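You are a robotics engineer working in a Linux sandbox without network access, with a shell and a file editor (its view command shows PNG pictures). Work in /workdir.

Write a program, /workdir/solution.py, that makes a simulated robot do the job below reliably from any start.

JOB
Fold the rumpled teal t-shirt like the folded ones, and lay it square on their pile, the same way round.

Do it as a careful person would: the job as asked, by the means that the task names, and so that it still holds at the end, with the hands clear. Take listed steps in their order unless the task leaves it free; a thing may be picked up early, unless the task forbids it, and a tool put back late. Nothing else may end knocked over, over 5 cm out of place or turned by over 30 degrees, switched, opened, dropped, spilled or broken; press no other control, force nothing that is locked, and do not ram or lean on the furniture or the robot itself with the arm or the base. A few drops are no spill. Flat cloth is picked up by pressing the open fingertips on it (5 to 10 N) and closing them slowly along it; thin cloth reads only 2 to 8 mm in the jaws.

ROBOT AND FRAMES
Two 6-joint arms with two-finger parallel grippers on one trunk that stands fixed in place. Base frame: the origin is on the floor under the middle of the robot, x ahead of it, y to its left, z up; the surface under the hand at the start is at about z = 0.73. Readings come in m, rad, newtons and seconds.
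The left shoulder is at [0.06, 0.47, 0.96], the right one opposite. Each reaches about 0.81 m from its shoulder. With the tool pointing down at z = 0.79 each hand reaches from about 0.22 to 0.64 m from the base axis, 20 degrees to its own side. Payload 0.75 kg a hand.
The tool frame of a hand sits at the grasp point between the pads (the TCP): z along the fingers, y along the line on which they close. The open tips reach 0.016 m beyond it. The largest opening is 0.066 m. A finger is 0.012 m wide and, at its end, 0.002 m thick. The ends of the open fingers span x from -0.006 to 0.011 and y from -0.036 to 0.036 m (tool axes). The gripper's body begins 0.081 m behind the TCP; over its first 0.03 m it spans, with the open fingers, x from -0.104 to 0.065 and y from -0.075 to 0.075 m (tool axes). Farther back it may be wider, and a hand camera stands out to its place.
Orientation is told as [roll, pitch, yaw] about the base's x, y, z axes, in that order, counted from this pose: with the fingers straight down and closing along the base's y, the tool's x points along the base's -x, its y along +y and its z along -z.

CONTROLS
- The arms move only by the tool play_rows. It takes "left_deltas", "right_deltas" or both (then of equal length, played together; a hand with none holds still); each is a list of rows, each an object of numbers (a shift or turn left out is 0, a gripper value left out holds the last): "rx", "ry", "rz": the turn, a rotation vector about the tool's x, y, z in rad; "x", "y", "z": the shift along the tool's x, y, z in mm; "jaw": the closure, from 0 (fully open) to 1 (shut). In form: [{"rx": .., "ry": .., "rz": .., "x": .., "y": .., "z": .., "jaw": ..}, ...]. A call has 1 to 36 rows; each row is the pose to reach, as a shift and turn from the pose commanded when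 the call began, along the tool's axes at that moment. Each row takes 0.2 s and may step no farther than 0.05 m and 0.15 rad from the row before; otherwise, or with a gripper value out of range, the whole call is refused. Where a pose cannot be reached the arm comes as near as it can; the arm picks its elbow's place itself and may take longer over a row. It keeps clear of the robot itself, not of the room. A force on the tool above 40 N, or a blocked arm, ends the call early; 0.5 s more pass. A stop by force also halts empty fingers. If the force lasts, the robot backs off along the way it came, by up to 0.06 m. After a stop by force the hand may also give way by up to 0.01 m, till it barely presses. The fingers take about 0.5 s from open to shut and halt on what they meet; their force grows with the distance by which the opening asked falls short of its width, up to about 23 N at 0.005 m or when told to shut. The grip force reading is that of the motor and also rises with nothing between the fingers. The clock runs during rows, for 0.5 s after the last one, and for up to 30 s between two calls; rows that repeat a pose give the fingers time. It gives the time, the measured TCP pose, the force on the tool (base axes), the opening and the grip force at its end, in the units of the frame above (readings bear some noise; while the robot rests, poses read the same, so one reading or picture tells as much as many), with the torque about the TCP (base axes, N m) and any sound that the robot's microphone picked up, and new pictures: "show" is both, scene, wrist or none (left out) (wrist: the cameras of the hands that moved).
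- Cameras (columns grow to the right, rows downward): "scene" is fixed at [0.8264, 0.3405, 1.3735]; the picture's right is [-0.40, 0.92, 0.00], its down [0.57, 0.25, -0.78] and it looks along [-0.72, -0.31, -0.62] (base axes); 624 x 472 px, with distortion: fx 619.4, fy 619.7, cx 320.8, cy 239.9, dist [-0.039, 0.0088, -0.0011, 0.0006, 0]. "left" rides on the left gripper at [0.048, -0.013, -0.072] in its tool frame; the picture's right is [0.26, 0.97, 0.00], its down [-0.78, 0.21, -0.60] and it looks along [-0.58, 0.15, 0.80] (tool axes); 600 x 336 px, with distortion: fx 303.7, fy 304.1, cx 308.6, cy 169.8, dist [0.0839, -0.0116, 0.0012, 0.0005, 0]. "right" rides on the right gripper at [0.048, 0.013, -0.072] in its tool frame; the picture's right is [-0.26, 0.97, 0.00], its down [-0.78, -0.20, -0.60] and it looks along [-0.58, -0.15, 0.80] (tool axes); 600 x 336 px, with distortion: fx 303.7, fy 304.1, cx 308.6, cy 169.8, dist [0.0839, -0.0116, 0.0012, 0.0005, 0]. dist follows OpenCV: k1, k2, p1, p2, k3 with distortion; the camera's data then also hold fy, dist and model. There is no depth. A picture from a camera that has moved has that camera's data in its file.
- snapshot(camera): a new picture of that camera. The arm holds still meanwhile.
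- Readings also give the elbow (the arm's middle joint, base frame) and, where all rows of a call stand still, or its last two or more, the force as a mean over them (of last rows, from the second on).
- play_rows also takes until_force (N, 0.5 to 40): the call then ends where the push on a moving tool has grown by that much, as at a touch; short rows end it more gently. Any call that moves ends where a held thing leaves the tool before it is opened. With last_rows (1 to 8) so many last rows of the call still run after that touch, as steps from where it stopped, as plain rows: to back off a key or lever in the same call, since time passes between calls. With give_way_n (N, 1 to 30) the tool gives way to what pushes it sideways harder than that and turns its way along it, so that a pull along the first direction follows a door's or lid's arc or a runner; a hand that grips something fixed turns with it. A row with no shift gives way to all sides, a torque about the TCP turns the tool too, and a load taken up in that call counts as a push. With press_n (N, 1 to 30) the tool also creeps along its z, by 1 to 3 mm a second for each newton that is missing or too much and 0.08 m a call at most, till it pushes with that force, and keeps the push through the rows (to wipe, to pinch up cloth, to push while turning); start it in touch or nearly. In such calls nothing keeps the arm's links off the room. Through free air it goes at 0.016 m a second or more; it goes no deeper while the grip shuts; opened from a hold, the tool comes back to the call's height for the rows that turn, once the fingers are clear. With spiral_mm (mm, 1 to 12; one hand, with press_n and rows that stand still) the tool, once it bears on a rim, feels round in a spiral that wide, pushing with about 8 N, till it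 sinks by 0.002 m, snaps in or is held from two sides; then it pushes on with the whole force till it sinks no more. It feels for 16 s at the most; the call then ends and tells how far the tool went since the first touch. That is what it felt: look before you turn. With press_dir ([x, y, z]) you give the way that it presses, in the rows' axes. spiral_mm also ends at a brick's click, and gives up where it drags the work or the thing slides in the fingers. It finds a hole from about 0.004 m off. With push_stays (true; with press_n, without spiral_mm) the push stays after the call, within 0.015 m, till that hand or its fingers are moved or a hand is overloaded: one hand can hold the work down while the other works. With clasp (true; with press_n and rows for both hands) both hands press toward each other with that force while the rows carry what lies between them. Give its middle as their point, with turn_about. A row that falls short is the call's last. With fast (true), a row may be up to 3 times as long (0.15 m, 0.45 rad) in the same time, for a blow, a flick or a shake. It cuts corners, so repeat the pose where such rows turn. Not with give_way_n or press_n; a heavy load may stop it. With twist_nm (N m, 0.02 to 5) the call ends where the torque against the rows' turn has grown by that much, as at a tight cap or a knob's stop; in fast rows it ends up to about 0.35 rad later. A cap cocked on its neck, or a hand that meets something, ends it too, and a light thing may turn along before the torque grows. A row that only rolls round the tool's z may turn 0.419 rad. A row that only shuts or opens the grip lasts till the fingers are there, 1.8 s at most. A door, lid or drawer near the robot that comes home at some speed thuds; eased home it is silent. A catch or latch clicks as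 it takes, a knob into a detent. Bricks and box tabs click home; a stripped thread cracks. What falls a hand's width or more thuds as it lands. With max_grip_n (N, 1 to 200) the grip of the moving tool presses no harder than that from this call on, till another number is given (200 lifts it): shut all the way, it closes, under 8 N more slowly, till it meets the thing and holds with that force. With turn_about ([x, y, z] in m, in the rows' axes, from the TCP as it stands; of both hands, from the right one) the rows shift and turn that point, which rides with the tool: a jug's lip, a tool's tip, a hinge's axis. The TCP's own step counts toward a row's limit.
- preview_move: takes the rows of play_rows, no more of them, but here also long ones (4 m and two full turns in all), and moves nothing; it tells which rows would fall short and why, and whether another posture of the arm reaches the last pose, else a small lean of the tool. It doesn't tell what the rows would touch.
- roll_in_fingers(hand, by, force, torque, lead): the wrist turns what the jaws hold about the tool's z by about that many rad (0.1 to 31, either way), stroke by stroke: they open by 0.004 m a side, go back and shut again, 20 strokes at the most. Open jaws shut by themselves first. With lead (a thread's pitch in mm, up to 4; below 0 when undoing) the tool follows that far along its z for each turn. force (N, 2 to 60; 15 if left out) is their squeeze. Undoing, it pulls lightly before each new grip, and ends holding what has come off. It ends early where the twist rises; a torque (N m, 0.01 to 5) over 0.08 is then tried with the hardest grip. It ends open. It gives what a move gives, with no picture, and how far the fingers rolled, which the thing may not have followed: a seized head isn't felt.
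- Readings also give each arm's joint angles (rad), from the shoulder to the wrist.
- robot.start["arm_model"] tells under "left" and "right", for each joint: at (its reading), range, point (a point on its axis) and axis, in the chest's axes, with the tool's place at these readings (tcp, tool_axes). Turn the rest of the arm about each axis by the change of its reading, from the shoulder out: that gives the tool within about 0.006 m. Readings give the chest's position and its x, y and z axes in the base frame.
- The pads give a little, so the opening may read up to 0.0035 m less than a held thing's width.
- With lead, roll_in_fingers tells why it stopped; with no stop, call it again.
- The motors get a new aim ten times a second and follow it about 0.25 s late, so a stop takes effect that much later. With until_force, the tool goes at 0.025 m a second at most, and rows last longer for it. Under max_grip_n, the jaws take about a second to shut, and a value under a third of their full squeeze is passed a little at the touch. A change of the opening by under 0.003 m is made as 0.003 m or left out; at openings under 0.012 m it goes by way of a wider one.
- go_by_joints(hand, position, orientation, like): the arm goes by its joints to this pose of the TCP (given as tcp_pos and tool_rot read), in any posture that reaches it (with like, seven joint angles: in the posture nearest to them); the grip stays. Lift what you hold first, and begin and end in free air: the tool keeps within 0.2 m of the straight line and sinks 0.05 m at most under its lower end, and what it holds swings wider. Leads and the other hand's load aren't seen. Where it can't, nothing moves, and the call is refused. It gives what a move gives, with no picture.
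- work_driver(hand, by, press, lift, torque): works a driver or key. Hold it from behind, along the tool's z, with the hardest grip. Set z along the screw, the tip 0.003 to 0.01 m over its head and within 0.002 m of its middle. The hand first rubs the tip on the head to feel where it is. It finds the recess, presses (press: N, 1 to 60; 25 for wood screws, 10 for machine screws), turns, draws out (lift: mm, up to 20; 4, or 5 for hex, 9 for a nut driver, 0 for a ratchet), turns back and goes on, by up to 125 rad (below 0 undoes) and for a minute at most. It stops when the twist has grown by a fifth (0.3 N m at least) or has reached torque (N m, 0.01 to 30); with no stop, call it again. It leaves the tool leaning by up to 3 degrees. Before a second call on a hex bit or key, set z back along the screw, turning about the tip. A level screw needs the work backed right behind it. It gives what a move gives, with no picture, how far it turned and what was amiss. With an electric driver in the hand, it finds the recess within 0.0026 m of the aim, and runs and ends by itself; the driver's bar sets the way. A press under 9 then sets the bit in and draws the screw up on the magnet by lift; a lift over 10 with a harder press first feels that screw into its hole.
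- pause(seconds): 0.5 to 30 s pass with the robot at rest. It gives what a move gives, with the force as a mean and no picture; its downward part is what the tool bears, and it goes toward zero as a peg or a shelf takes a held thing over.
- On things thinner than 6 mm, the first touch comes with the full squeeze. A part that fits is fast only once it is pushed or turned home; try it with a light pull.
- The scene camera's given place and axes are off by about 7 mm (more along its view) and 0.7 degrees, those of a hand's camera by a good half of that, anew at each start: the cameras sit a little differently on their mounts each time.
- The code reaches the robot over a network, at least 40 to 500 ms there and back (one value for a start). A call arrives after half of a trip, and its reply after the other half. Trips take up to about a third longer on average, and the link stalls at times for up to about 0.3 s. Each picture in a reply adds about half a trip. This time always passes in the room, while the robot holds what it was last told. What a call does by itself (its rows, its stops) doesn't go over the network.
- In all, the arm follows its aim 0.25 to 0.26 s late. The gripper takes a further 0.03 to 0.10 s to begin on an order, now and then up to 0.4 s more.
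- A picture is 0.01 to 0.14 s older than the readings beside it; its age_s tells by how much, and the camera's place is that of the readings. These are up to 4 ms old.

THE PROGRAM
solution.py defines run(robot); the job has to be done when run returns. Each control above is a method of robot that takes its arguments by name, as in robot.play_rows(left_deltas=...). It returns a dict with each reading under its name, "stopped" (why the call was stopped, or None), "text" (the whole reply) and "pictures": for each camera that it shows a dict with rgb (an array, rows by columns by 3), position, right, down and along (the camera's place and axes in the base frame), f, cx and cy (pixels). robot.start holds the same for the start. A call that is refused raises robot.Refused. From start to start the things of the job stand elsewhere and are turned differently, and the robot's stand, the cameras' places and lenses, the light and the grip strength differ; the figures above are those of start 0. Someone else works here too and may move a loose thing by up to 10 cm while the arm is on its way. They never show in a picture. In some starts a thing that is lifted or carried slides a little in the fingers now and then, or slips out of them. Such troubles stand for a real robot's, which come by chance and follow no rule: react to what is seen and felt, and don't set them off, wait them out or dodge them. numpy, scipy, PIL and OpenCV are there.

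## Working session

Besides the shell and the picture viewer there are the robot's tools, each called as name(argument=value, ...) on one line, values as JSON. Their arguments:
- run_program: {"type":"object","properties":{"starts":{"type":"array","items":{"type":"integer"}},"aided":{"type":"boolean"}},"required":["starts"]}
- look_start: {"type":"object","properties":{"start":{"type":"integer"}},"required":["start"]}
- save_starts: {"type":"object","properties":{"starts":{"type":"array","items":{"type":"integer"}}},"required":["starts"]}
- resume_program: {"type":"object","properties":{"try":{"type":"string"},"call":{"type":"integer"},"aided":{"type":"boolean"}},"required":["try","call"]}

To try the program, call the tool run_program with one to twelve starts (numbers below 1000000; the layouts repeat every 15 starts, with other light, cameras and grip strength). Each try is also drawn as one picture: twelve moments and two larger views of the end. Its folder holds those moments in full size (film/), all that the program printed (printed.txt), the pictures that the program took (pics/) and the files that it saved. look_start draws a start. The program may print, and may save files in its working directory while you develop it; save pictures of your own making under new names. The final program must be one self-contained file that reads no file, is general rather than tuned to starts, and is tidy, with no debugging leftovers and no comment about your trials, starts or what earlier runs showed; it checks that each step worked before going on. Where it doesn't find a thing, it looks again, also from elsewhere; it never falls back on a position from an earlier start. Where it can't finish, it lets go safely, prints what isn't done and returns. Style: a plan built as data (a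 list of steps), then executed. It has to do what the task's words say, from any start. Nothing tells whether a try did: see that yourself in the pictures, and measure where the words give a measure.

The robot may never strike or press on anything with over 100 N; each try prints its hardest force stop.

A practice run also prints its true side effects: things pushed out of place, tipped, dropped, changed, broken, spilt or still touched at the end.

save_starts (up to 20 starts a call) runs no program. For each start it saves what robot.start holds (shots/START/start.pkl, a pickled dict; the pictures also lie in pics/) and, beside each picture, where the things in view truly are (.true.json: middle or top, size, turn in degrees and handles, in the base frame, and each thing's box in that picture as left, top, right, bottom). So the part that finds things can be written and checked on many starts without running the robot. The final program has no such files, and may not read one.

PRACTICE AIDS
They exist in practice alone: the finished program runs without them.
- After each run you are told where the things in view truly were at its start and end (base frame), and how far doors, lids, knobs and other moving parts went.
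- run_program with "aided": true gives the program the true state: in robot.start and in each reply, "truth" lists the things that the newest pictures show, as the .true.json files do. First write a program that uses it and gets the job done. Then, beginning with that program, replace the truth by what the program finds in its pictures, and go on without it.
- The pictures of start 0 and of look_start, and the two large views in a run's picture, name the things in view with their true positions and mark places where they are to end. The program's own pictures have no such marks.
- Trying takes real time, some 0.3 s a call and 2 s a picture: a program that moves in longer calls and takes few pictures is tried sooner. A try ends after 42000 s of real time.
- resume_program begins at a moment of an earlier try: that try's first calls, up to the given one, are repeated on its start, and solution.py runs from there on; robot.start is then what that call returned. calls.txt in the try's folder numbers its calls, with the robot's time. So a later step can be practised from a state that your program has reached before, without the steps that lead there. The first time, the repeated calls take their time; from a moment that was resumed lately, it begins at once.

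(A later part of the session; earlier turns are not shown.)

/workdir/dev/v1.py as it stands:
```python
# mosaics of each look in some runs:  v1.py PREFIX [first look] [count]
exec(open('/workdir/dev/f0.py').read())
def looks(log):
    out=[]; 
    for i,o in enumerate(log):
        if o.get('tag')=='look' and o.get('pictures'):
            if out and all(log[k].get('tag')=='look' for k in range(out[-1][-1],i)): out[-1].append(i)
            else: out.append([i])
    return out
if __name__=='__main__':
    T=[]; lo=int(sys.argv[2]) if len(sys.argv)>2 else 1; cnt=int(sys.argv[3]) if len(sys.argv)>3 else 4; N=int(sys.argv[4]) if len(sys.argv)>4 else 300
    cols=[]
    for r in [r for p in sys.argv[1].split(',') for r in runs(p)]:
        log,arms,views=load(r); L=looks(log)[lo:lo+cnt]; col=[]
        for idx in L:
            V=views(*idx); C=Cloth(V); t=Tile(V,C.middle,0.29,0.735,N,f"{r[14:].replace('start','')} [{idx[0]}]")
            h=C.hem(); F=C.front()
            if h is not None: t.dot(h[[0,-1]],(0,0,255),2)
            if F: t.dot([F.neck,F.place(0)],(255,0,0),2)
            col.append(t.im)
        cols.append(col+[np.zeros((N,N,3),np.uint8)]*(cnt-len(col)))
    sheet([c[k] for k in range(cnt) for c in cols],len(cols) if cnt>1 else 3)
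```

```bash
cd /workdir; cat src/p2_view.py; cat dev/mk.sh dev/x7.py dev/y.py dev/wrap.py
```

```text
# ---------------------------------------------------------------- pictures

def blur(image, sigma):
    return cv2.GaussianBlur(np.asarray(image, np.float32), (0, 0), sigma)


def morph(mask, operation, radius):
    disc = cv2.getStructuringElement(cv2.MORPH_ELLIPSE, (2 * radius + 1,) * 2)
    return cv2.morphologyEx(mask.astype(np.uint8), operation, disc) > 0


def outline_of(mask):
    """The pixels round the largest patch of a mask, or None."""
    contours = cv2.findContours(mask.astype(np.uint8), cv2.RETR_EXTERNAL, cv2.CHAIN_APPROX_NONE)[0]
    return max(contours, key=cv2.contourArea) if contours else None


def filled(contour, shape):
    mask = np.zeros(shape, np.uint8)
    return mask > 0 if contour is None else cv2.drawContours(mask, [contour], 0, 1, -1) > 0


class Grid:
    """A regular grid over a horizontal plane: rows run along x, columns along y."""

    def __init__(self, low, high, cell):
        self.low, self.cell = low, cell
        self.points = np.arange(low.real, high.real, cell)[:, None] + 1j * np.arange(low.imag, high.imag, cell)
        self.shape = self.points.shape

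    def place_of(self, contour):
        return self.low + self.cell * (contour[:, 0, 1] + 1j * contour[:, 0, 0])

    def sample(self, image, points):
        """The image's values at these points, interpolated."""
        index = (np.asarray(points) - self.low) / self.cell
        row, column = np.clip(index.real, 0, self.shape[0] - 1.001), np.clip(index.imag, 0, self.shape[1] - 1.001)
        i, j, u, v = row.astype(int), column.astype(int), row % 1, column % 1
        return ((1 - u) * ((1 - v) * image[i, j] + v * image[i, j + 1])
                + u * ((1 - v) * image[i + 1, j] + v * image[i + 1, j + 1]))

    def depth(self, mask):
        """How far each cell lies inside the mask; negative outside."""
        inner, outer = (cv2.distanceTransform(part.astype(np.uint8), cv2.DIST_L2, 5) for part in (mask, ~mask))
        return self.cell * np.where(mask, inner - 0.5, 0.5 - outer)


class View:
    """A hand camera's picture, the kinds of surface in it, and the camera's true place."""

    def __init__(self, arm, picture):
        self.arm, self.rgb = arm, picture["rgb"]
        self.lens = np.array([[picture["f"], 0, picture["cx"]], [0, picture["fy"], picture["cy"]], [0, 0, 1]])
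        self.distortion = np.asarray(picture["dist"], float)
        self.read = Pose(np.asarray(picture["position"], float),
                         np.stack([picture["right"], picture["down"], picture["along"]], 1))
        self.mount = Pose(arm.read.axes.T @ (self.read.position - arm.read.position), arm.read.axes.T @ self.read.axes)
        self.slope = arm.error_slope(arm.angles, self.read.position)
        self.twist = self.slope @ arm.errors
        red, green, blue = np.moveaxis(blur(self.rgb, 0.8) + 4, -1, 0)
        redness, blueness = np.log(red / green), np.log(blue / green)
        self.blueness = blueness
        self.shade = np.log(self.rgb.sum(-1, dtype=np.float32) + 10)
        self.teal = (redness < -0.22) & (blueness < 0.3 * -redness) & (green > 45)
        self.light = (red + green + blue) / np.percentile(red + green + blue, 85)
        self.hidden = morph(morph(~self.teal & (self.light < 0.42), cv2.MORPH_OPEN, 3), cv2.MORPH_DILATE, 4)
        if arm.fingers is not None and arm.width > JAW_SPAN - 0.004:
            self.hidden |= arm.fingers
        self.wood = (blueness < -0.24) & (blueness > -0.8) & (np.abs(redness + 0.6 * blueness) < 0.13)
        self.yellow = (blueness < -0.15) & (redness > -0.22) & (redness < 0.02 - 0.15 * blueness)
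        self.orange = (redness > 0.33) & (redness > -1.3 * blueness) & (blueness < -0.05)

    def camera(self):
        return Pose(self.read.position + self.twist[:3], turn(self.twist[3:]) @ self.read.axes)

    def pixels_of(self, ray):
        x, y = (ray[..., k] / np.maximum(ray[..., 2], 1e-3) for k in (0, 1))
        k1, k2, p1, p2, k3 = self.distortion
        r = np.minimum(x * x + y * y, 2.5)
        gain = 1 + r * (k1 + r * (k2 + r * k3))
        bent = np.stack([x * gain + 2 * p1 * x * y + p2 * (r + 2 * x * x),
                         y * gain + 2 * p2 * x * y + p1 * (r + 2 * y * y)], -1)
        return np.where((r < 2.5)[..., None], bent * self.lens.diagonal()[:2] + self.lens[:2, 2], -9).astype(np.float32)

    def chart(self, grid, z, *images):
        """Where the plane at this height is in sight, then each image as it lies on that plane."""
        pixels = self.pixels_of(self.rays_to(grid.points, z))
        layers = [cv2.remap(np.asarray(image, np.float32), pixels, None, cv2.INTER_LINEAR)
                  for image in (~self.hidden, *images)]
        return [layers[0] > 0.99] + layers[1:]

    def footprint(self, points):
        """The length of table that one pixel covers at these points."""
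        origin = self.camera().position
        height = origin[2] - TABLE_Z
        return (np.abs(points - flat(origin)) ** 2 + height ** 2) / (height * self.lens[0, 0])

    def drift(self, points):
        """How these charted points of the table move as the camera shifts and turns."""
        ray = at(points, TABLE_Z) - self.camera().position
        moves = [axis + 0 * ray for axis in np.eye(3)] + [np.cross(axis, ray) for axis in np.eye(3)]
        return np.stack([move[:, :2] - ray[:, :2] * move[:, 2:] / ray[:, 2:] for move in moves], -1)

    def rays_to(self, points, z=TABLE_Z):
        origin, axes = self.camera()
        return (at(points, z) - origin) @ axes

    def points_of(self, rays):
        origin, axes = self.camera()
        rays = rays @ axes.T
        return flat(origin + rays * (TABLE_Z - origin[2]) / rays[:, 2:])


def mask_fingers(arm, views):
    """The open fingers are what is dark in nearly every picture of a hand's camera."""
    own = [view for view in views if view.arm is arm]
    dark = np.percentile([view.light for view in own], 70, axis=0) < 0.6
    arm.fingers = morph(morph(dark, cv2.MORPH_OPEN, 3), cv2.MORPH_DILATE, 4)
    for view in own:
        view.hidden |= arm.fingers


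# ---------------------------------------------------------------- calibration

GRAIN_GRID = Grid(0.14 - 0.6j, 0.955 + 0.455j, 0.002)
PATCH = 24

# Patches of the table in one view: their numbers, the rays to them, and how sharply each is fixed.
Ties = namedtuple("Ties", "view patches rays weights")


def grain(view):
    """The table's fine texture, charted and of even contrast, and where it is known."""
    bare = morph(morph(view.wood, cv2.MORPH_CLOSE, 2), cv2.MORPH_ERODE, 5)
    seen, shade, bare = view.chart(GRAIN_GRID, TABLE_Z, view.shade, bare)
    known = (seen & (bare > 0.99) & (view.footprint(GRAIN_GRID.points) < 0.005)).astype(np.float32)

    def mean(image, sigma):
        return blur(image * known, sigma) / (blur(known, sigma) + 1e-3)

    detail = mean(shade, 0.8) - mean(shade, 4)
    return np.clip(detail / np.sqrt(mean(detail ** 2, 8) + 1e-6), -2, 2) * known, known


def search_grain(view, pattern, covered):
    """Shift and turn a view on the table to where its grain best fits the pattern."""
    texture, known = grain(view)
    middle = np.argwhere(known).mean(0)
    spectra = [np.fft.rfft2(image) for image in (pattern, covered)]
    fits = []
    for degrees in np.arange(-10.5, 10.6, 1.5):
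        warp = cv2.getRotationMatrix2D(tuple(middle[::-1]), degrees, 1)
        match, overlap = (np.roll(np.fft.irfft2(spectrum * np.fft.rfft2(cv2.warpAffine(image, warp, known.shape[::-1])).conj(),
                                                known.shape), (35, 35), (0, 1))[:71, :71]
                          for spectrum, image in zip(spectra, (texture, known)))
        score = match / np.sqrt(np.abs(overlap) + 1000)
        fits.append((score.max(), np.radians(degrees), np.unravel_index(score.argmax(), score.shape)))
    _, angle, (rows, columns) = max(fits)
    pivot = GRAIN_GRID.low + GRAIN_GRID.cell * complex(*middle)
    shift = (flat(view.camera().position) - pivot) * (np.exp(1j * angle) - 1)
    view.twist = view.twist + np.r_[at(shift + GRAIN_GRID.cell * complex(rows - 35, columns - 35), 0.0), angle * UP]


def tie_grain(view, pattern, covered, scales):
    """Settle a view on the pattern, coarse to fine; None where the two do not agree."""
    for scale in scales:
        texture, known = grain(view)
        texture, wanted = blur(texture, scale), blur(pattern, scale)
        shared = morph(known * covered, cv2.MORPH_ERODE, 2)
        if shared.sum() < 2000:
            return None
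        gradient = np.stack(np.gradient((texture + wanted) / 2, GRAIN_GRID.cell), -1)[shared]
        slope = np.einsum("ni,nia->na", gradient, view.drift(GRAIN_GRID.points[shared]))
        misfit = (texture - wanted)[shared]
        trust = 1 / (1 + 2 * misfit ** 2)
        damping = np.diag([3e5] * 3 + [3e4] * 3)
        view.twist = view.twist + 1.5 * np.linalg.solve(slope.T * trust @ slope + damping, slope.T * trust @ misfit)
    if np.corrcoef(texture[shared], wanted[shared])[0, 1] < 0.6:
        return None
    cells = np.argwhere(shared) // PATCH
    patches, index = np.unique(cells[:, 0] * 100 + cells[:, 1], return_inverse=True)
    weights = np.zeros((len(patches), 2, 2))
    np.add.at(weights, index, gradient[:, :, None] * gradient[:, None, :] * trust[:, None, None] / 30)
    middles = GRAIN_GRID.low + GRAIN_GRID.cell * PATCH * (patches // 100 + 1j * (patches % 100) + 0.5 + 0.5j)
    return Ties(view, patches, view.rays_to(middles), weights)


def fit_errors(arms, ties):
    """Find the errors of the arms with which all views put each patch in the same place.

    Returns the views that agree with the result.
    """
    patches, size = np.unique(np.concatenate([tie.patches for tie in ties])), len(ERROR_SIZES)
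    prior = np.diag(np.tile(ERROR_SIZES, len(arms)) ** -2.0)
    trust = np.ones(len(ties))
    for _ in range(20):
        errors = np.concatenate([arm.errors for arm in arms])
        terms, total = [], np.zeros((len(patches), 2, 2)) + np.eye(2)
        mean_place, mean_slope = np.zeros((len(patches), 2)), np.zeros((len(patches), 2, len(errors)))
        for tie, share in zip(ties, trust):
            view, index = tie.view, np.searchsorted(patches, tie.patches)
            view.twist = view.slope @ view.arm.errors
            points = view.points_of(tie.rays)
            place, slope = at(points, 0.0)[:, :2], np.zeros((len(points), 2, len(errors)))
            first = size * arms.index(view.arm)
            slope[..., first:first + size] = view.drift(points) @ view.slope
            weights = share * (tie.weights + 1e4 * np.eye(2))
            total[index] += weights
            mean_place[index] += np.einsum("nij,nj->ni", weights, place)
            mean_slope[index] += weights @ slope
            terms.append((index, place, slope, weights))
        total -= np.eye(2)
        mean_place, mean_slope = np.linalg.solve(total, mean_place[..., None])[..., 0], np.linalg.solve(total, mean_slope)
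        normal, pull, misfits = prior.copy(), prior @ errors, []
        for index, place, slope, weights in terms:
            miss, slope = place - mean_place[index], slope - mean_slope[index]
            normal += np.einsum("nia,nib->ab", slope, weights @ slope)
            pull += np.einsum("nia,nij,nj->a", slope, weights, miss)
            misfits.append(np.sqrt(np.mean(miss ** 2)))
        for arm, part in zip(arms, np.split(errors - np.linalg.solve(normal, pull), len(arms))):
            arm.errors = part
        trust = 1 / (1 + (np.array(misfits) / max(1.5 * np.median(misfits), 0.001)) ** 2) ** 2
    return [tie.view for tie, misfit in zip(ties, misfits) if misfit < 0.004]


def calibrate(arms, views):
    """Set the arms' errors from overlapping views of the table; returns the views that bear them out."""
    areas = {view: grain(view)[1].sum() for view in views}
    views = sorted((view for view in views if areas[view] > 3000), key=areas.get, reverse=True)
    if len(views) < 4:
        return []
    total, count = grain(views[0])
    ties = {views[0]: None}
    for view in views[1:] * 2:
        if view not in ties:
            view.twist = view.slope @ view.arm.errors
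            pattern = total / np.sqrt(np.maximum(count * (count + 1) / 2, 1))
            search_grain(view, pattern, (count > 0).astype(np.float32))
            if tie_grain(view, pattern, count > 0, (2, 1.5, 1.2, 1, 0.7, 0.7)):
                ties[view] = grain(view)
                total, count = total + ties[view][0], count + ties[view][1]
    agreeing = list(ties)
    for _ in range(3):
        charts = {view: grain(view) for view in agreeing}
        total, count = (sum(chart[k] for chart in charts.values()) for k in (0, 1))
        found = []
        for view in views:
            texture, known = charts.get(view, (0, 0))
            found.append(tie_grain(view, (total - texture) / np.maximum(count - known, 1), count > known, (1.2, 0.8, 0.7)))
        found = [tie for tie in found if tie]
        if len(found) < 4:
            return []
        agreeing = fit_errors(arms, found)
        for view in views:
            view.twist = view.slope @ view.arm.errors
        if len(agreeing) < 4:
            return []
    return agreeing
#!/bin/bash
cd /workdir; cat src/p*.py dev/wrap.py "${@/#/dev/}" > solution.py
plain_run, plain_print = run, print
def instrument(robot):
    global PLAN, print
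    def print(*a): note(*a)
    def wrap(name, before=None, after=None):
        inner = getattr(Job, name)
        def outer(job, *a, **k):
            old = robot.tag
            if before: before(job, *a, **k)
            try: return inner(job, *a, **k)
            finally:
                if after: after(job, *a, **k)
                robot.tag = old
        setattr(Job, name, outer)
    def tag(t): return lambda job, *a, **k: setattr(robot, 'tag', t)
    def looked(job):
        if job.cloth is not None: note(f'  [{len(robot.log)-1}] {(time.time()-T0)/60:.0f}min', seen(job))
        save(job, robot)
        if time.time()-T0 > LIMIT*60: raise TimeoutError
    def made(job, r): robot.arms = job.arms; JOB.append(job); RESTORE and restore(job); SETUP(job)
    wrap('__init__', after=made); wrap('look', tag('look'), looked); wrap('survey', tag('survey'))
    wrap('measure_pile', tag('pile'), lambda job, near: job.pile and note('    pile', np.round(job.pile.middle, 3), round(np.degrees(np.angle(job.pile.collar))), rigid(robot)))
    wrap('perform', lambda job, move, *a, **k: note(f'    cost {move.effort:.1f}+{move.drawback:.1f}', np.round([move.holds[0].middle, move.holds[-1].middle], 2), np.degrees(np.angle([move.holds[0].line, move.holds[-1].line])).round()))
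    wrap('slide', lambda job, sl, move: note(f'    [{len(robot.log)}] slide {"P" if sl.touch is PUSH else "D"}{next(iter(move.poses[0])).name[0]}{move.effort:.0f} sh{len(job.shunned)}', np.round((move.holds[0]-job.board.middle)/job.board.collar, 3), np.round((move.holds[1]-move.holds[0])/job.board.collar, 3), '->', np.round(sl.board.middle, 3), round(np.degrees(np.angle(sl.board.collar)))))
    wrap('pinch', after=lambda job, poses, o: note('    grip', [a.width for a in poses]))
    wrap('let_go', lambda job, arms, *a: note('    held', [a.width for a in arms]))
    wrap('pull_taut', after=lambda job, *a: note('    span', round(np.linalg.norm(np.subtract(*[a.goal.position + FINGERTIP * a.goal.axes[:, 2] for a in job.arms])), 3)))
    for step in PLAN: wrap(step.act.__name__, tag(step.act.__name__))
    PLAN = [s._replace(act=getattr(Job, s.act.__name__), name=s.act.__name__) for s in PLAN]
LIMIT = 200; JOB = []; RESTORE = True; SETUP = lambda job: None
def run(robot):
    robot = Logged(robot); instrument(robot); vary()
    try: plain_run(robot)
    except TimeoutError: note('TIME')
    except Exception: note(traceback.format_exc()[-900:]); plain_print('CRASH')
    finally:
        save(JOB[0], robot); note(teal_truth(robot), rigid(robot))
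    plain_print(' '.join(l.strip()[:12] for l in open('notes.txt') if l[0] not in ' {' or 'setback' in l))
RESTORE = False; LIMIT = 150
def true_state(robot):
    tr = {x['name']: x for o in robot.log for x in o.get('truth', [])}
    if 'small teal t-shirt' not in tr: return ''
    O, T = tr['folded orange t-shirt'], tr['small teal t-shirt']; m = complex(*O['centre'][:2]); c = np.exp(1j*np.radians(O['yaw']+90))
    loc = lambda p: (complex(*p[:2])-m)/c*1000
    return ' '.join([f'      T ctr {loc(T["centre"]):.0f} top {T["top_z"]} neck {loc(T["neck"]):.0f} C', *[f'{p:.0f}' for p in sorted((loc(p) for p in T['corners']), key=np.angle)], rigid(robot)])
def vary():
    global PLAN
    inner, look, ret = Job.fetch, Job.look, Job.return_pile
    def fetch(job):
        if job.on_pile: note('FETCH FROM PILE'); raise TimeoutError
        inner(job)
    def look2(job):
        look(job)
        if job.on_pile: note(true_state(job.body.robot), 'loose', job.loose, 'print', job.cloth.emblem and f'{job.print_miss()*1000:.0f}', *([f'{m:.0f}' for m in job.corner_misses()*1000] if job.package else []))
    once = []
    def ret2(job):
        if job.tucked and not once and job.loose:
            once.append(1)
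            if START in (151, 156, 158, 161, 163, 155):
                note('RESTACK'); job.stack(); return
            cm = Job.corner_misses; spoil = {153: (.012j, .012j), 157: (.012j, -.012j), 160: (-.012j, .012j), 162: (.012-.006j, .012-.006j), 154: (-.012+.006j, -.012+.006j), 164: (-.012j, -.012j)}[START]
            job.body.robot.tag = 'square'; note('SPOIL', spoil); job.corner_misses = lambda: np.repeat(spoil, 2)
            try: job.square_up()
            finally: del job.corner_misses
            job.look()
            if job.package: note('SQUARE'); job.square_up()
            return
        ret(job)
    Job.fetch, Job.look = fetch, look2
    PLAN = [PLAN[0]._replace(act=fetch)] + PLAN[1:-1] + [PLAN[-1]._replace(act=ret2)]


# ==== development wrapper
import os, pickle, time, builtins
np.set_printoptions(precision=3, suppress=True, linewidth=160)
START = int(os.getcwd().split('start')[-1].split('_')[0]) if 'start' in os.getcwd() else 0
T0 = time.time()
def trace(*a):
    with open('trace.txt', 'a') as f: builtins.print(*a, file=f)
class Logged:
    def __init__(s, robot):
        s.r, s.start, s.Refused, s.log, s.tag, s.arms = robot, robot.start, robot.Refused, [dict(robot.start, tag='start')], '', ()
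    def play_rows(s, **k):
        o = s.r.play_rows(**k); n = len(k.get('left_deltas') or k.get('right_deltas'))
        s.log.append(dict(o, tag=s.tag, goal={a.name: tuple(a.goal) for a in s.arms}))
        extra = [f'{k}:{v}' for k, v in o.items() if not any(k.endswith(e) for e in ('_tcp_pos','_tool_rot','_force',' force','_moment','_width',' angles','_elbow','z of','position','axes','truth','pictures','text','time_s','goal','tag')) and v is not None]
        trace(f"[{len(s.log)-1}] {s.tag} n={n} t={o.get('time_s')} real={time.time()-T0:.0f}", *[f"{a.name[0]}:{a.goal.position} e={(np.array(o[a.name+'_tcp_pos'])-a.command.position)*1000} F={o[a.name+'_ft_force']} w={o[a.name+'_gripper_width']}" for a in s.arms if a.name+'_deltas' in k], *extra, *[x for x in o.get('pictures') or {}])
        return o
    def go_by_joints(s, **k):
        o = s.r.go_by_joints(**k); s.log.append(dict(o, tag=s.tag)); h = k['hand']
        trace(f"[{len(s.log)-1}] joints t={o.get('time_s')} e={(np.array(o[h+'_tcp_pos'])-k['position'])*1000}")
        return o
def save(job, robot):
    os.makedirs('log', exist_ok=True)
    for k, o in enumerate(robot.log):
        if not os.path.exists(f'log/{k:04d}.pkl'):
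            pickle.dump(o, open(f'log/{k:04d}.pkl', 'wb')); o.pop('pictures', None) if k else None
    pickle.dump(dict(errors=[a.errors for a in job.arms], fingers=[a.fingers for a in job.arms], table=job.table, pile=job.pile and tuple(job.pile), home=job.home and tuple(job.home)), open('state.pkl', 'wb'))
import glob, traceback
def begin(robot):
    robot = Logged(robot); job = Job(robot); robot.arms = job.arms
    return robot, job
def restore(job):
    old = sorted(glob.glob(f'/workdir/runs/*_start{START}/state.pkl'))
    if not old: return False
    S = pickle.load(open(old[0], 'rb')); job.table = S['table']; job.pile = job.home = Folded(*S.get('home', S['pile'])); job.board = job.board_home = Folded(job.pile.middle + job.pile.collar * (0.005 + 0.005j), job.pile.collar, 0.21, 0.25, 0.738)
    for a, e, f in zip(job.arms, S['errors'], S['fingers']): a.errors, a.fingers, a.walls = e, f, far_edges(job.table); a.stay()
    return True
def seen(job):
    c, f, p = job.cloth, job.front, job.package
    s = f'A {c.area:.3f}' + ('' if c.whole else ' part') + (' hem' if job.hem is not None else '')
    for n, f in (('flat', f), ('half', job.half)):
        if f: s += f' {n} L {f.length:.3f} hw {f.half_width(1):.3f} {f.half_width(-1):.3f} bow {f.bow:.3f} emb {((c.emblem-f.neck)/f.way).imag:.3f} over {((f.cloth.outline-f.neck)/f.way).real.max():.3f}'
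    if p: s += f' pkg {p.width:.3f}x{p.length:.3f} out {beyond(p, c.outline).max():.3f}'
    if p and job.on_pile: s += f' off {np.round((p.middle-job.pile.middle)/job.pile.collar, 3)} {np.angle(p.collar/job.pile.collar):.2f}'
    return s
def note(*a):
    trace('##', *a)
    with open('notes.txt', 'a') as f: builtins.print(*a, file=f)
def rigid(robot):
    tr = {x['name']: x for o in robot.log for x in o.get('truth', [])}
    return ' '.join(f"{k.split()[-2 if 'shirt' in k else -1][0]}{tr[k]['centre'][:2]}{tr[k]['yaw']:.0f}" for k in ('linen board', 'folded orange t-shirt') if k in tr)
def teal_truth(robot):
    for o in robot.log[::-1]:
        for t in o.get('truth', []):
            if 'teal' in t['name']: return {k: t[k] for k in ('centre', 'corners', 'top_z', 'neck') if k in t}
```

```bash
cd /workdir; ls runs | tail -30; for s in 151 154 156 160 161; do echo == $s; grep -n "stopped" runs/039_start$s/trace.txt | cut -c1-330; done; cat dev/j6.py; cat dev/j7.py; cat dev/h5.py
```

```text
034_start105
034_start112
034_start113
035_start109
035_start112
036_start121
036_start122
036_start124
036_start127
036_start132
036_start133
037_start135
037_start137
037_start139
037_start140
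037_start144
037_start149
038_start139
039_start151
039_start153
039_start154
039_start155
039_start156
039_start157
039_start158
039_start160
039_start161
039_start162
039_start163
039_start164
== 151
237:[172] return_pile n=16 t=591.5 real=3042 r:[ 0.433 -0.375  0.746] e=[-69.685  81.262   4.684] F=[2.6, -3.8, 4.4] w=0.0007 stopped:stopped in row 11 (right hand): the force on the tool passed its limit at 58 N (the readings are from after the stop); the commanded pose is now the measured one stops so far:1, the hardest at 58 
== 154
258:[187] return_pile n=20 t=679.3 real=3879 l:[ 0.415 -0.089  0.747] e=[18.922 57.417  9.459] F=[12.8, -16.1, 0.3] w=0.0 stopped:stopped in row 19 (left hand): the force on the tool passed its limit at 40 N (the readings are from after the stop); the commanded pose is now the measured one stops so far:1, the hardest at 40 N sto
== 156
562:[367] draw_pile n=15 t=958.1 real=1952 r:[ 0.351 -0.271  0.753] e=[-26.979 -60.702  -8.66 ] F=[4.1, 4.6, 5.5] w=0.0 stopped:stopped in row 15 (right hand): the force on the tool passed its limit at 60 N (the readings are from after the stop); the commanded pose is now the measured one stops so far:1, the hardest at 60 N stop
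== 160
197:[140] return_pile n=18 t=537.0 real=2845 r:[ 0.447 -0.383  0.745] e=[-24.262  44.272   2.705] F=[1.4, -0.8, 2.0] w=0.0 stopped:stopped in row 18 (right hand): the force on the tool passed its limit at 48 N (the readings are from after the stop); the commanded pose is now the measured one stops so far:1, the hardest at 48 N s
== 161
74:[54] halve n=5 t=220.8 real=1183 l:[0.48  0.157 0.736] e=[ 1.939 -2.715 17.411] F=[-8.3, 6.4, 1.0] w=0.022 stopped:stopped in row 5 (left hand): the force on the tool passed its limit at 49 N (the readings are from after the stop); the commanded pose is now the measured one stops so far:1, the hardest at 49 N stopped in row 5
235:[165] return_pile n=16 t=632.8 real=3262 r:[ 0.417 -0.349  0.745] e=[-81.592  73.309  -0.846] F=[1.7, 1.1, 0.9] w=0.0 stopped:stopped in row 11 (right hand): the force on the tool passed its limit at 46 N (the readings are from after the stop); the commanded pose is now the measured one stops so far:2, the hardest at 49 N st
import glob,re,numpy as np,pickle
from scipy.optimize import least_squares
np.set_printoptions(precision=3,suppress=True,linewidth=170)
D=[]
for f in sorted(glob.glob('/workdir/runs/0[3-9]*/notes.txt')):
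    L=open(f).read().split('\n')
    for k,l in enumerate(L):
        m=re.match(r'\s+\[(\d+)\] slide (.)(.)(\d+) sh\d+ (\S+) (\S+) -> (\S+) (-?\d+)',l)
        if not m: continue
        def pose(l):
            b=re.search(r'b\[(\S+), (\S+)\](-?\d+)',l); p=re.match(r'\s+pile (\S+) (-?\d+)',l)
            if b: return complex(float(b[1]),float(b[2])),np.exp(1j*np.radians(int(b[3])+90))
            if p: return complex(p[1]),np.exp(1j*np.radians(int(p[2])))
        a,b=pose(L[k-1]),pose(L[k+1])
        if a and b: D.append((f[14:26],m[2],m[3],int(m[4]),complex(m[5]),complex(m[6]),(b[0]-a[0])/a[1],np.angle(b[1]/a[1]),'b[' in L[k+1]))
pickle.dump(D,open('/tmp/slides.pkl','wb'))
for kind in 'DP':
    R=[d for d in D if d[1]==kind and abs(d[7])<1.2]; p,w,s,t=(np.array([d[k] for d in R]) for k in (4,5,6,7))
    u=w/abs(w); run=0.011 if kind=='P' else 0; spot=p+run*u; way=w-(run+0.012)*u
    moved=s+spot*np.exp(1j*t)-spot; ok=abs(moved-way)<0.045; print(kind,len(R),ok.sum())
    print(' spot moved - planned (along way, across):',((moved-way)/u)[ok].mean().round(4),((moved-way)/u)[ok].real.std().round(4),((moved-way)/u)[ok].imag.std().round(4))
    def model(x):
        b=np.angle(spot/way)
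        if kind=='P': b=np.angle(spot/(-1j*np.exp(1j*x[2]*np.angle(way*1j))))
        k=x[0]+x[1]*(spot.real/0.1)**2
        return 2*np.arctan(np.tan(b/2)*np.exp(-abs(way)*k))-b
    for x0,free in (([1/0.31,0,1],[]),([3,0,1],[0]),([3,0,1],[0,1]),([3,0,1],[0,2]),([3,0,1],[0,1,2])):
        x=np.array(x0,float)
        def res(y): x[free]=y; return (model(x)-t)[ok]
        if free: x[free]=least_squares(res,x[free],loss='soft_l1',f_scale=0.1).x
        print('  ',x,np.degrees(np.sqrt(np.mean((model(x)-t)[ok]**2))).round(1))
    for d,e,g,o in sorted(zip(R,model(x),(moved-way)/u,ok),key=lambda z:z[0][4].real):
        if kind=='P' or not o or abs(e-d[7])>0.12: print('     ',d[0],d[2],d[3],f'{d[4]:.2f} {d[5]:.2f} turn {np.degrees(d[7]):.0f} model {np.degrees(e):.0f} miss {g*1000:.0f}')
import pickle,numpy as np
from scipy.optimize import least_squares
np.set_printoptions(precision=3,suppress=True,linewidth=170)
D=pickle.load(open('/tmp/slides.pkl','rb'))
def sim(spot,way,a,b,c=0,d=0,n=4):
    t=np.zeros(len(spot))
    for k in range(n):
        u=way*np.exp(-1j*t)/n
        t+=(a+d*(spot.real/0.1)**2)*spot.real*u.imag-(b+c*(spot.real/0.1)**2)*spot.imag*u.real
    return t
for kind in 'DP':
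    R=[d for d in D if d[1]==kind and abs(d[7])<1.2]; p,w,s,t=(np.array([d[k] for d in R]) for k in (4,5,6,7))
    u=w/abs(w); run=0.011 if kind=='P' else 0; spot=p+run*u; way=w-(run+0.012)*u
    moved=s+spot*np.exp(1j*t)-spot; ok=abs(moved-way)<0.045
    for free in ([0,1],[0,1,2],[0,1,3],[0,1,2,3]):
        x=np.array([30,20,0,0.])
        def f(y): x[free]=y; return sim(spot[ok],way[ok],*x)-t[ok]
        r=least_squares(f,x[free],loss='soft_l1',f_scale=0.1); e=f(r.x)
        print(kind,x,np.degrees(np.sqrt(np.mean(e**2))).round(1))
    A=np.c_[way.real,way.imag][ok]; print(np.linalg.lstsq(A,np.c_[moved.real,moved.imag][ok],rcond=None)[0])
# looks on the pile, collar up, from the notes' pile pose: RUN:call+call size cols [raw]
exec(open('/workdir/dev/v1.py').read().split("if __name__")[0])
import re
def pile_at(r,i):
    P=None
    for l in open(r+'/notes.txt'):
        m=re.match(r'\s+\[(\d+)\] \d+min',l)
        if m and int(m[1])>=i: break
        m=re.match(r'\s+pile (\S+) (-?\d+)',l)
        if m: P=Folded(complex(m[1]),np.exp(1j*np.radians(int(m[2]))),0.189,0.229,0.78)
    return P
def upright(V,P,z,N,label,half=0.18):
    t=Tile(V,P.middle,half*1.45,z,int(N*1.45),''); t.line(box(P),(0,0,255),True); n=t.n
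    M=cv2.getRotationMatrix2D((n/2,n/2),-np.degrees(np.angle(P.collar)),1); M[:,2]-=(n-N)/2
    im=cv2.warpAffine(t.im,M,(N,N)); cv2.putText(im,label,(5,18),0,0.55,(255,255,255),2); return im
if __name__=='__main__':
  T=[]; N=int(sys.argv[2]); W=int(sys.argv[3])
  for spec in sys.argv[1].split(','):
    r,ks=spec.split(':'); r=runs(r)[0]; log,arms,views=load(r); L={idx[-1]:idx for idx in looks(log)}
    for i in map(int,ks.split('+')):
        V=views(*L.get(i,range(i-2,i+1)))[-3:]; T.append(upright(V,pile_at(r,i),0.795,N,f'{r[-3:]} [{i}]'))
        if len(sys.argv)>4:
            for v in V[-3:]: T.append(cv2.resize(np.ascontiguousarray(v.rgb[:,132:468,::-1]),(N,N),interpolation=cv2.INTER_CUBIC))
  sheet(T,W)
```

```bash
cd /workdir; for s in 151 155 162; do echo == $s; cat runs/039_start$s/notes.txt | cut -c1-220; done
```

```text
== 151
    pile (0.419-0.361j) -1 b[0.426, -0.357]-92 o[0.421, -0.362]-91
  [21] 3min A 0.028
shake_out
    cost 0.7+0.1 [0.43+0.14j 0.29+0.06j] [115.  90.]
    grip [0.0034, 0.004]
    span 0.44
    held [0.0027, 0.0034]
  [32] 10min A 0.092 hem
lay_flat
    cost 1.1+0.1 [0.52+0.08j 0.29+0.02j] [81. 90.]
    grip [0.0025, 0.0024]
    held [0.0024, 0.0023]
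  [41] 13min A 0.144 hem flat L 0.439 hw 0.158 0.164 bow 0.001 emb -0.001 over -0.001
halve
    cost 0.6+4.2 [0.47+0.03j 0.43+0.2j ] [90. 26.]
    grip [0.006, 0.0047]
    held [0.003, 0.0027]
  [50] 18min A 0.076 half L 0.232 hw 0.165 0.166 bow 0.002 emb 0.002 over -0.002
draw_pile
    pile (0.422-0.361j) -1 b[0.426, -0.357]-92 o[0.421, -0.362]-91
    [54] slide Dr1 sh0 (-0.1+0.091j) (-0.019+0.136j) -> (0.389-0.254j) -19
    pile (0.378-0.258j) -23 b[0.384, -0.258]-112 o[0.378, -0.26]-111
    [62] slide Dr1 sh0 (-0.033+0.091j) (0.049+0.01j) -> (0.414-0.262j) -26
    pile (0.415-0.261j) -26 b[0.421, -0.261]-116 o[0.413, -0.265]-114
    [70] slide Pr1 sh0 (-0.137+0.049j) (0.073+0.029j) -> (0.463-0.278j) -32
    pile (0.456-0.283j) -32 b[0.465, -0.284]-125 o[0.456, -0.286]-122
    [78] slide Pr1 sh0 (0.137-0.084j) (-0.105+0.041j) -> (0.438-0.204j) -45
    pile (0.408-0.217j) -36 b[0.414, -0.212]-130 o[0.409, -0.22]-127
    [86] slide Pr1 sh0 (-0.137+0.023j) (0.089+0.035j) -> (0.47-0.243j) -45
    pile (0.458-0.253j) -41 b[0.465, -0.251]-137 o[0.457, -0.256]-132
    [94] slide Pr1 sh0 (0.138-0.027j) (-0.078-0j) -> (0.434-0.206j) -49
    pile (0.424-0.212j) -45 b[0.43, -0.207]-140 o[0.424, -0.215]-135
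  [104] 20min A 0.076 half L 0.232 hw 0.165 0.164 bow 0.001 emb 0.003 over -0.002
stack
    cost 4.9+0.5 [0.39+0.09j 0.35-0.28j] [116. 136.]
    grip [0.0042, 0.008]
    held [0.0037, 0.0041]
  [114] 27min A 0.046 pkg 0.232x0.219 out 0.018 off (-0.006-0.002j) 0.08
      T ctr -18-8j top 0.813 neck 95-41j C -103-112j 104-112j -11+183j -126+105j b[0.43, -0.207]-140 o[0.424, -0.215]-135 loose 1.0 print -12-35j -21+28j -3-16j 10-33j -8+11j
tuck
    cost 0.5+0.0 [0.45-0.16j 0.48-0.16j] [136. 136.]
    grip [0.0034, 0.0044]
    held [0.0032, 0.0042]
  [125] 31min A 0.042 pkg 0.196x0.228 out 0.004 off (0.007-0.008j) 0.05
      T ctr -8-6j top 0.821 neck 110-3j C -82-110j 113-91j 95+92j -103+81j b[0.43, -0.207]-140 o[0.424, -0.216]-135 loose 1.0 print 7+3j 0+2j 11-6j 13-18j 3-10j
return_pile
RESTACK
    cost 11.0+0.5 [0.36-0.28j 0.36-0.29j] [138. 136.]
    grip [0.0048, 0.0052]
    held [0.0043, 0.005]
  [138] 41min A 0.050 pkg 0.236x0.237 out 0.016 off (0.008+0j) 0.03
      T ctr -8-1j top 0.813 neck 120-33j C -84-112j 113-119j 33+179j -99+127j b[0.43, -0.207]-140 o[0.424, -0.216]-135 loose 1.0 print 14-22j 7+28j 15-20j 9-28j 1+20j
tuck
    cost 0.5+0.0 [0.45-0.17j 0.46-0.14j] [136. 136.]
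    grip [0.0084, 0.0045]
    held [0.0036, 0.0044]
  [149] 47min A 0.045 pkg 0.199x0.240 out 0.005 off (0.001-0.005j) 0.06
      T ctr -13-2j top 0.819 neck 111+9j C -88-105j 100-99j 99+100j -124+80j b[0.43, -0.207]-140 o[0.424, -0.215]-135 loose 1.0 print 0+16j -0+8j 12-3j 2-18j -10-7j
return_pile
    pile (0.421-0.209j) -45 b[0.43, -0.207]-140 o[0.424, -0.215]-135
    [153] slide Pr1 sh0 (-0.137-0.023j) (0.121-0.048j) -> (0.482-0.288j) -42
    pile (0.476-0.278j) -32 b[0.485, -0.274]-126 o[0.478, -0.282]-122
    [161] slide Pr1 sh0 (-0.137+0.059j) (0.068-0.037j) -> (0.507-0.322j) -39
    pile (0.5-0.32j) -31 b[0.511, -0.317]-125 o[0.504, -0.324]-121
    [169] slide Pr1 sh0 (-0.138-0.077j) (0.109-0.028j) -> (0.571-0.342j) -20
    pile (0.486-0.285j) -20 b[0.48, -0.274]-117 o[0.483, -0.286]-112
    [177] slide Pr1 sh0 (-0.137+0.032j) (0.115-0.063j) -> (0.547-0.352j) -28
    pile (0.567-0.355j) -15 b[0.561, -0.347]-110 o[0.564, -0.357]-105
    [185] slide Dr1 sh0 (-0.1+0.091j) (-0.171-0.014j) -> (0.447-0.284j) -6
    pile (0.462-0.291j) 4 b[0.456, -0.284]-93 o[0.462, -0.293]-88
    [193] slide Pr1 sh0 (0.039+0.117j) (-0.054-0.099j) -> (0.417-0.356j) -6
    pile (0.438-0.368j) 7 b[0.431, -0.36]-88 o[0.439, -0.366]-83
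  [203] 55min A 0.044 pkg 0.200x0.230 out 0.003 off (0.001-0.002j) 0.09
      T ctr -4-2j top 0.815 neck 121+9j C -66-115j 118-97j 105+103j -112+74j b[0.431, -0.36]-88 o[0.439, -0.366]-83 loose 0 print 19+11j -8+14j 9+2j 11-18j -7-7j
Done: the shirt lies folded on the pile.
{'centre': [0.435, -0.369, 0.791], 'corners': [[0.319, -0.306, 0.79], [0.387, -0.488, 0.773], [0.568, -0.448, 0.791], [0.531, -0.251, 0.775]], 'top_z': 0.815, 'neck': [0.558, -0.342, 0.773]} b[0.431, -0.36]-88 o[0.439, -
== 155
    pile (0.383-0.511j) 2 b[0.383, -0.508]-89 o[0.378, -0.513]-88
  [21] 4min A 0.028
shake_out
    cost 0.4+0.3 [0.4 +0.02j 0.29-0.02j] [137.  90.]
    grip [0.0044, 0.0044]
    span 0.44
    held [0.0037, 0.0041]
  [32] 12min A 0.100 hem
lay_flat
    cost 1.8+0.1 [0.56-0.05j 0.25-0.04j] [83. 90.]
    grip [0.0034, 0.002]
    held [0.0027, 0.0017]
  [41] 15min A 0.138 hem flat L 0.437 hw 0.145 0.161 bow 0.001 emb 0.003 over -0.001
halve
    cost 1.0+7.3 [0.43-0.04j 0.45+0.18j] [94.  2.]
    grip [0.0065, 0.0058]
    held [0.0031, 0.0034]
  [51] 20min A 0.079 hem half L 0.241 hw 0.161 0.170 bow 0.002 emb -0.004 over -0.002
draw_pile
    pile (0.384-0.512j) 2 b[0.383, -0.508]-89 o[0.378, -0.513]-88
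    [55] slide Dr1 sh0 (-0.1+0.091j) (0.069+0.158j) -> (0.395-0.395j) -26
    pile (0.387-0.4j) -26 b[0.389, -0.401]-119 o[0.382, -0.403]-117
    [63] slide Dr1 sh0 (-0.1+0.091j) (0.016+0.118j) -> (0.42-0.318j) -45
    pile (0.404-0.318j) -50 b[0.404, -0.324]-141 o[0.396, -0.323]-140
    [71] slide Pr1 sh0 (0.137-0.085j) (-0.084+0.046j) -> (0.41-0.255j) -58
    pile (0.389-0.252j) -55 b[0.387, -0.252]-147 o[0.381, -0.257]-144
    [79] slide Pr1 sh0 (-0.137-0.023j) (0.056-0.022j) -> (0.41-0.278j) -53
    pile (0.406-0.284j) -52 b[0.405, -0.287]-142 o[0.398, -0.29]-141
    [87] slide Pr1 sh0 (0.137-0.085j) (-0.084+0.046j) -> (0.413-0.218j) -59
    pile (0.383-0.215j) -50 b[0.384, -0.211]-143 o[0.378, -0.219]-141
    [95] slide Pr1 sh0 (-0.138+0.052j) (0.095+0.012j) -> (0.421-0.266j) -60
    pile (0.414-0.27j) -57 b[0.416, -0.275]-149 o[0.407, -0.276]-146
    [103] slide Pr1 sh0 (0.137-0.057j) (-0.073+0.029j) -> (0.42-0.219j) -63
    pile (0.4-0.213j) -57 b[0.401, -0.215]-150 o[0.392, -0.219]-147
  [114] 23min A 0.079 half L 0.240 hw 0.160 0.171 bow 0.001 emb -0.004 over -0.002
stack
    cost 1.0+0.3 [0.38+0.09j 0.31-0.27j] [ 90. 123.]
    grip [0.0065, 0.0061]
    held [0.0044, 0.0058]
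  [124] 31min A 0.049 pkg 0.234x0.232 out 0.020 off (0.009-0.006j) 0.03
      T ctr -8-12j top 0.807 neck 116-40j C -100-122j 113-115j 8+185j -111+115j b[0.401, -0.215]-150 o[0.392, -0.219]-147 loose 1.0 print -1-44j 5+18j 13-22j 13-31j 5+10j
tuck
    cost 0.4+0.0 [0.44-0.18j 0.47-0.17j] [123. 123.]
    grip [0.0051, 0.0048]
    held [0.0044, 0.0044]
  [134] 38min A 0.041 pkg 0.188x0.229 out 0.004 off (0.007-0.005j) 0.05
      T ctr -7-2j top 0.82 neck 115-2j C -101-92j 110-87j 99+92j -117+72j b[0.401, -0.215]-150 o[0.391, -0.219]-147 loose 1.0 print 2-6j 0-2j 10+4j 13-8j 4-14j
return_pile
RESTACK
    cost 6.5+0.4 [0.33-0.26j 0.32-0.28j] [125. 123.]
    grip [0.0075, 0.0061]
    held [0.0068, 0.0058]
  [144] 46min A 0.050 pkg 0.235x0.237 out 0.012 off (0.016-0.012j) -0.03
      T ctr 0-16j top 0.815 neck 120-54j C -93-116j 110-133j 86+110j -84+122j b[0.4, -0.215]-150 o[0.391, -0.219]-147 loose 1.0 print 6-50j 23+5j 14-37j 10-28j 18+13j
tuck
    cost 0.5+0.0 [0.44-0.19j 0.47-0.17j] [123. 123.]
    grip [0.0034, 0.0054]
    held [0.0031, 0.0044]
  [154] 52min A 0.043 pkg 0.198x0.226 out 0.009 off (0.011-0.012j) 0.03
      T ctr -6-14j top 0.825 neck 119-13j C -100-94j 106-111j 112+92j -104+76j b[0.4, -0.215]-150 o[0.391, -0.219]-147 loose 1.0 print 8-5j 5-7j 11-12j 17-18j 12-13j
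return_pile
    pile (0.399-0.212j) -57 b[0.4, -0.215]-150 o[0.391, -0.219]-147
    [158] slide Pr1 sh0 (-0.137+0.004j) (0.17-0.067j) -> (0.453-0.358j) -55
    pile (0.455-0.351j) -48 b[0.459, -0.356]-140 o[0.448, -0.358]-137
    [166] slide Pr1 sh0 (-0.137-0.049j) (0.089-0.035j) -> (0.504-0.398j) -41
    pile (0.491-0.396j) -37 b[0.496, -0.4]-129 o[0.486, -0.404]-126
    [174] slide Pr1 sh0 (-0.1+0.118j) -0.183j -> (0.477-0.497j) -8
    pile (0.467-0.517j) -8 b[0.467, -0.516]-100 o[0.459, -0.523]-98
    [182] slide Dr1 sh0 (-0+0.091j) (-0.119-0.009j) -> (0.391-0.507j) 1
    pile (0.375-0.515j) 0 b[0.377, -0.511]-92 o[0.371, -0.519]-90
  [192] 58min A 0.043 pkg 0.200x0.222 out 0.009 off (0.014-0.011j) 0.02
      T ctr -5-15j top 0.823 neck 120-15j C -100-95j 106-112j 114+90j -102+76j b[0.377, -0.511]-92 o[0.371, -0.519]-90 loose 0 print 15-14j 7-6j 11-13j 21-17j 17-10j
Done: the shirt lies folded on the pile.
{'centre': [0.366, -0.534, 0.794], 'corners': [[0.269, -0.443, 0.803], [0.271, -0.614, 0.814], [0.477, -0.631, 0.787], [0.485, -0.429, 0.79]], 'top_z': 0.823, 'neck': [0.491, -0.534, 0.775]} b[0.377, -0.511]-92 o[0.371, 
== 162
    pile (0.375-0.517j) 0 b[0.383, -0.51]-91 o[0.378, -0.515]-90
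  [21] 4min A 0.027
shake_out
    cost 0.2+0.1 [0.34-0.01j 0.31-0.06j] [113.  98.]
    grip [0.0041, 0.0045]
    span 0.44
    held [0.0036, 0.0043]
  [32] 12min A 0.093 hem
lay_flat
    cost 1.5+0.2 [0.54-0.02j 0.25-0.02j] [106.  90.]
    grip [0.0036, 0.0025]
    held [0.0031, 0.0023]
  [41] 15min A 0.142 hem flat L 0.436 hw 0.164 0.158 bow 0.002 emb 0.002 over -0.001
halve
    cost 1.0+6.9 [0.42-0.03j 0.45+0.18j] [90.  2.]
    grip [0.0059, 0.0065]
    held [0.0032, 0.0031]
  [51] 20min A 0.077 hem half L 0.235 hw 0.168 0.163 bow 0.002 emb 0.001 over -0.002
draw_pile
    pile (0.375-0.516j) -1 b[0.383, -0.51]-91 o[0.378, -0.515]-90
    [55] slide Dr1 sh0 (-0.033+0.091j) (0.047+0.166j) -> (0.41-0.364j) -13
    pile (0.39-0.375j) -21 b[0.4, -0.373]-113 o[0.393, -0.375]-111
    [63] slide Dr1 sh0 (-0.033+0.091j) (-0.072+0.117j) -> (0.384-0.251j) -22
    pile (0.378-0.252j) -21 b[0.388, -0.249]-112 o[0.381, -0.251]-111
    [71] slide Dl2 sh0 (-0.1+0.091j) (0.009+0.066j) -> (0.395-0.21j) -32
    pile (0.381-0.209j) -30 b[0.389, -0.201]-123 o[0.382, -0.208]-120
    [81] slide Pr1 sh0 (-0.138+0.083j) (0.143-0.037j) -> (0.435-0.299j) -50
    pile (0.442-0.296j) -38 b[0.455, -0.3]-133 o[0.443, -0.298]-129
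    [89] slide Pr1 sh0 (0.137-0.085j) (-0.099+0.054j) -> (0.443-0.218j) -53
    pile (0.405-0.227j) -41 b[0.416, -0.22]-137 o[0.408, -0.227]-131
    [97] slide Pr1 sh0 (-0.138+0.081j) (0.077-0.01j) -> (0.429-0.266j) -54
    pile (0.423-0.267j) -46 b[0.435, -0.266]-142 o[0.424, -0.268]-135
    [105] slide Pr1 sh0 (0.138-0.08j) (-0.096-0j) -> (0.418-0.208j) -63
    pile (0.396-0.208j) -52 b[0.408, -0.201]-150 o[0.399, -0.208]-142
  [115] 23min A 0.076 half L 0.235 hw 0.168 0.165 bow 0.002 emb -0.001 over -0.002
stack
    cost 1.2+0.3 [0.37+0.1j  0.32-0.27j] [ 90. 128.]
    grip [0.0065, 0.0085]
    held [0.0043, 0.0072]
  [125] 30min A 0.046 pkg 0.221x0.226 out 0.011 off (-0.002-0.006j) 0.05
      T ctr -16-10j top 0.809 neck 105-30j C -109-123j 107-118j -10+178j -124+113j b[0.408, -0.201]-150 o[0.399, -0.208]-142 loose 1.0 print -5-42j -9+17j 2-16j 5-28j -6+5j
tuck
    cost 0.4+0.0 [0.43-0.17j 0.46-0.16j] [128. 128.]
    grip [0.0043, 0.0034]
    held [0.0041, 0.0034]
  [136] 36min A 0.042 pkg 0.193x0.228 out 0.005 off (0.003-0.009j) 0.03
      T ctr -15-13j top 0.827 neck 108+2j C -109-104j 107-96j 100+84j -118+73j b[0.408, -0.201]-150 o[0.399, -0.208]-142 loose 1.0 print 8+2j -1-3j 6-8j 8-16j 1-11j
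return_pile
SPOIL ((0.012-0.006j), (0.012-0.006j))
    cost 0.2+0.0 [0.43-0.18j 0.43-0.16j] [130. 130.]
    grip [0.0067, 0.0036]
    held [0.0063, 0.0034]
  [147] 40min A 0.039 pkg 0.189x0.225 out 0.004 off (-0.013-0.001j) 0.08
      T ctr -30-2j top 0.826 neck 82+20j C -119-92j 88-85j 76+87j -129+91j b[0.408, -0.201]-150 o[0.398, -0.208]-142 loose 1.0 print -17+17j -22+8j -7+7j -3-11j -18-9j
SQUARE
    cost 0.2+0.0 [0.38-0.2j  0.4 -0.21j] [97. 92.]
    grip [0.0074, 0.0067]
    held [0.007, 0.0043]
  [157] 45min A 0.037 pkg 0.188x0.212 out 0.007 off (-0.006+0.003j) 0.08
      T ctr -29-1j top 0.824 neck 83+5j C -105-95j 105-72j 65+98j -137+86j b[0.408, -0.201]-150 o[0.403, -0.213]-146 loose 1.0 print -8+19j -22+11j -7+11j 10-6j -5-6j
return_pile
    pile (0.396-0.211j) -54 b[0.408, -0.201]-150 o[0.403, -0.213]-146
    [161] slide Pr1 sh0 (-0.137+0.004j) (0.17-0.067j) -> (0.45-0.347j) -56
    pile (0.45-0.344j) -41 b[0.462, -0.337]-139 o[0.458, -0.347]-135
    [169] slide Pr1 sh0 (-0.137+0.032j) (0.13-0.071j) -> (0.496-0.451j) -50
    pile (0.497-0.446j) -32 b[0.513, -0.44]-131 o[0.509, -0.45]-127
    [179] slide Pr1 sh0 (-0.1+0.118j) -0.13j -> (0.492-0.51j) -20
    pile (0.493-0.525j) -8 b[0.505, -0.517]-106 o[0.506, -0.526]-102
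    [188] slide Dr2 sh0 (0.067+0.091j) (-0.171-0.014j) -> (0.379-0.51j) -1
    pile (0.36-0.514j) 5 b[0.369, -0.504]-94 o[0.371, -0.514]-90
  [199] 53min A 0.038 pkg 0.190x0.213 out 0.004 off (-0.004+0.004j) 0.08
      T ctr -28-3j top 0.824 neck 83+5j C -105-97j 105-73j 64+97j -135+79j b[0.369, -0.504]-94 o[0.371, -0.514]-90 loose 0 print -6+9j -20+13j -5+12j 12-5j -3-3j
Done: the shirt lies folded on the pile.
{'centre': [0.343, -0.517, 0.792], 'corners': [[0.236, -0.435, 0.779], [0.266, -0.611, 0.81], [0.476, -0.587, 0.791], [0.435, -0.417, 0.787]], 'top_z': 0.824, 'neck': [0.454, -0.509, 0.787]} b[0.369, -0.504]-94 o[0.371, 
```

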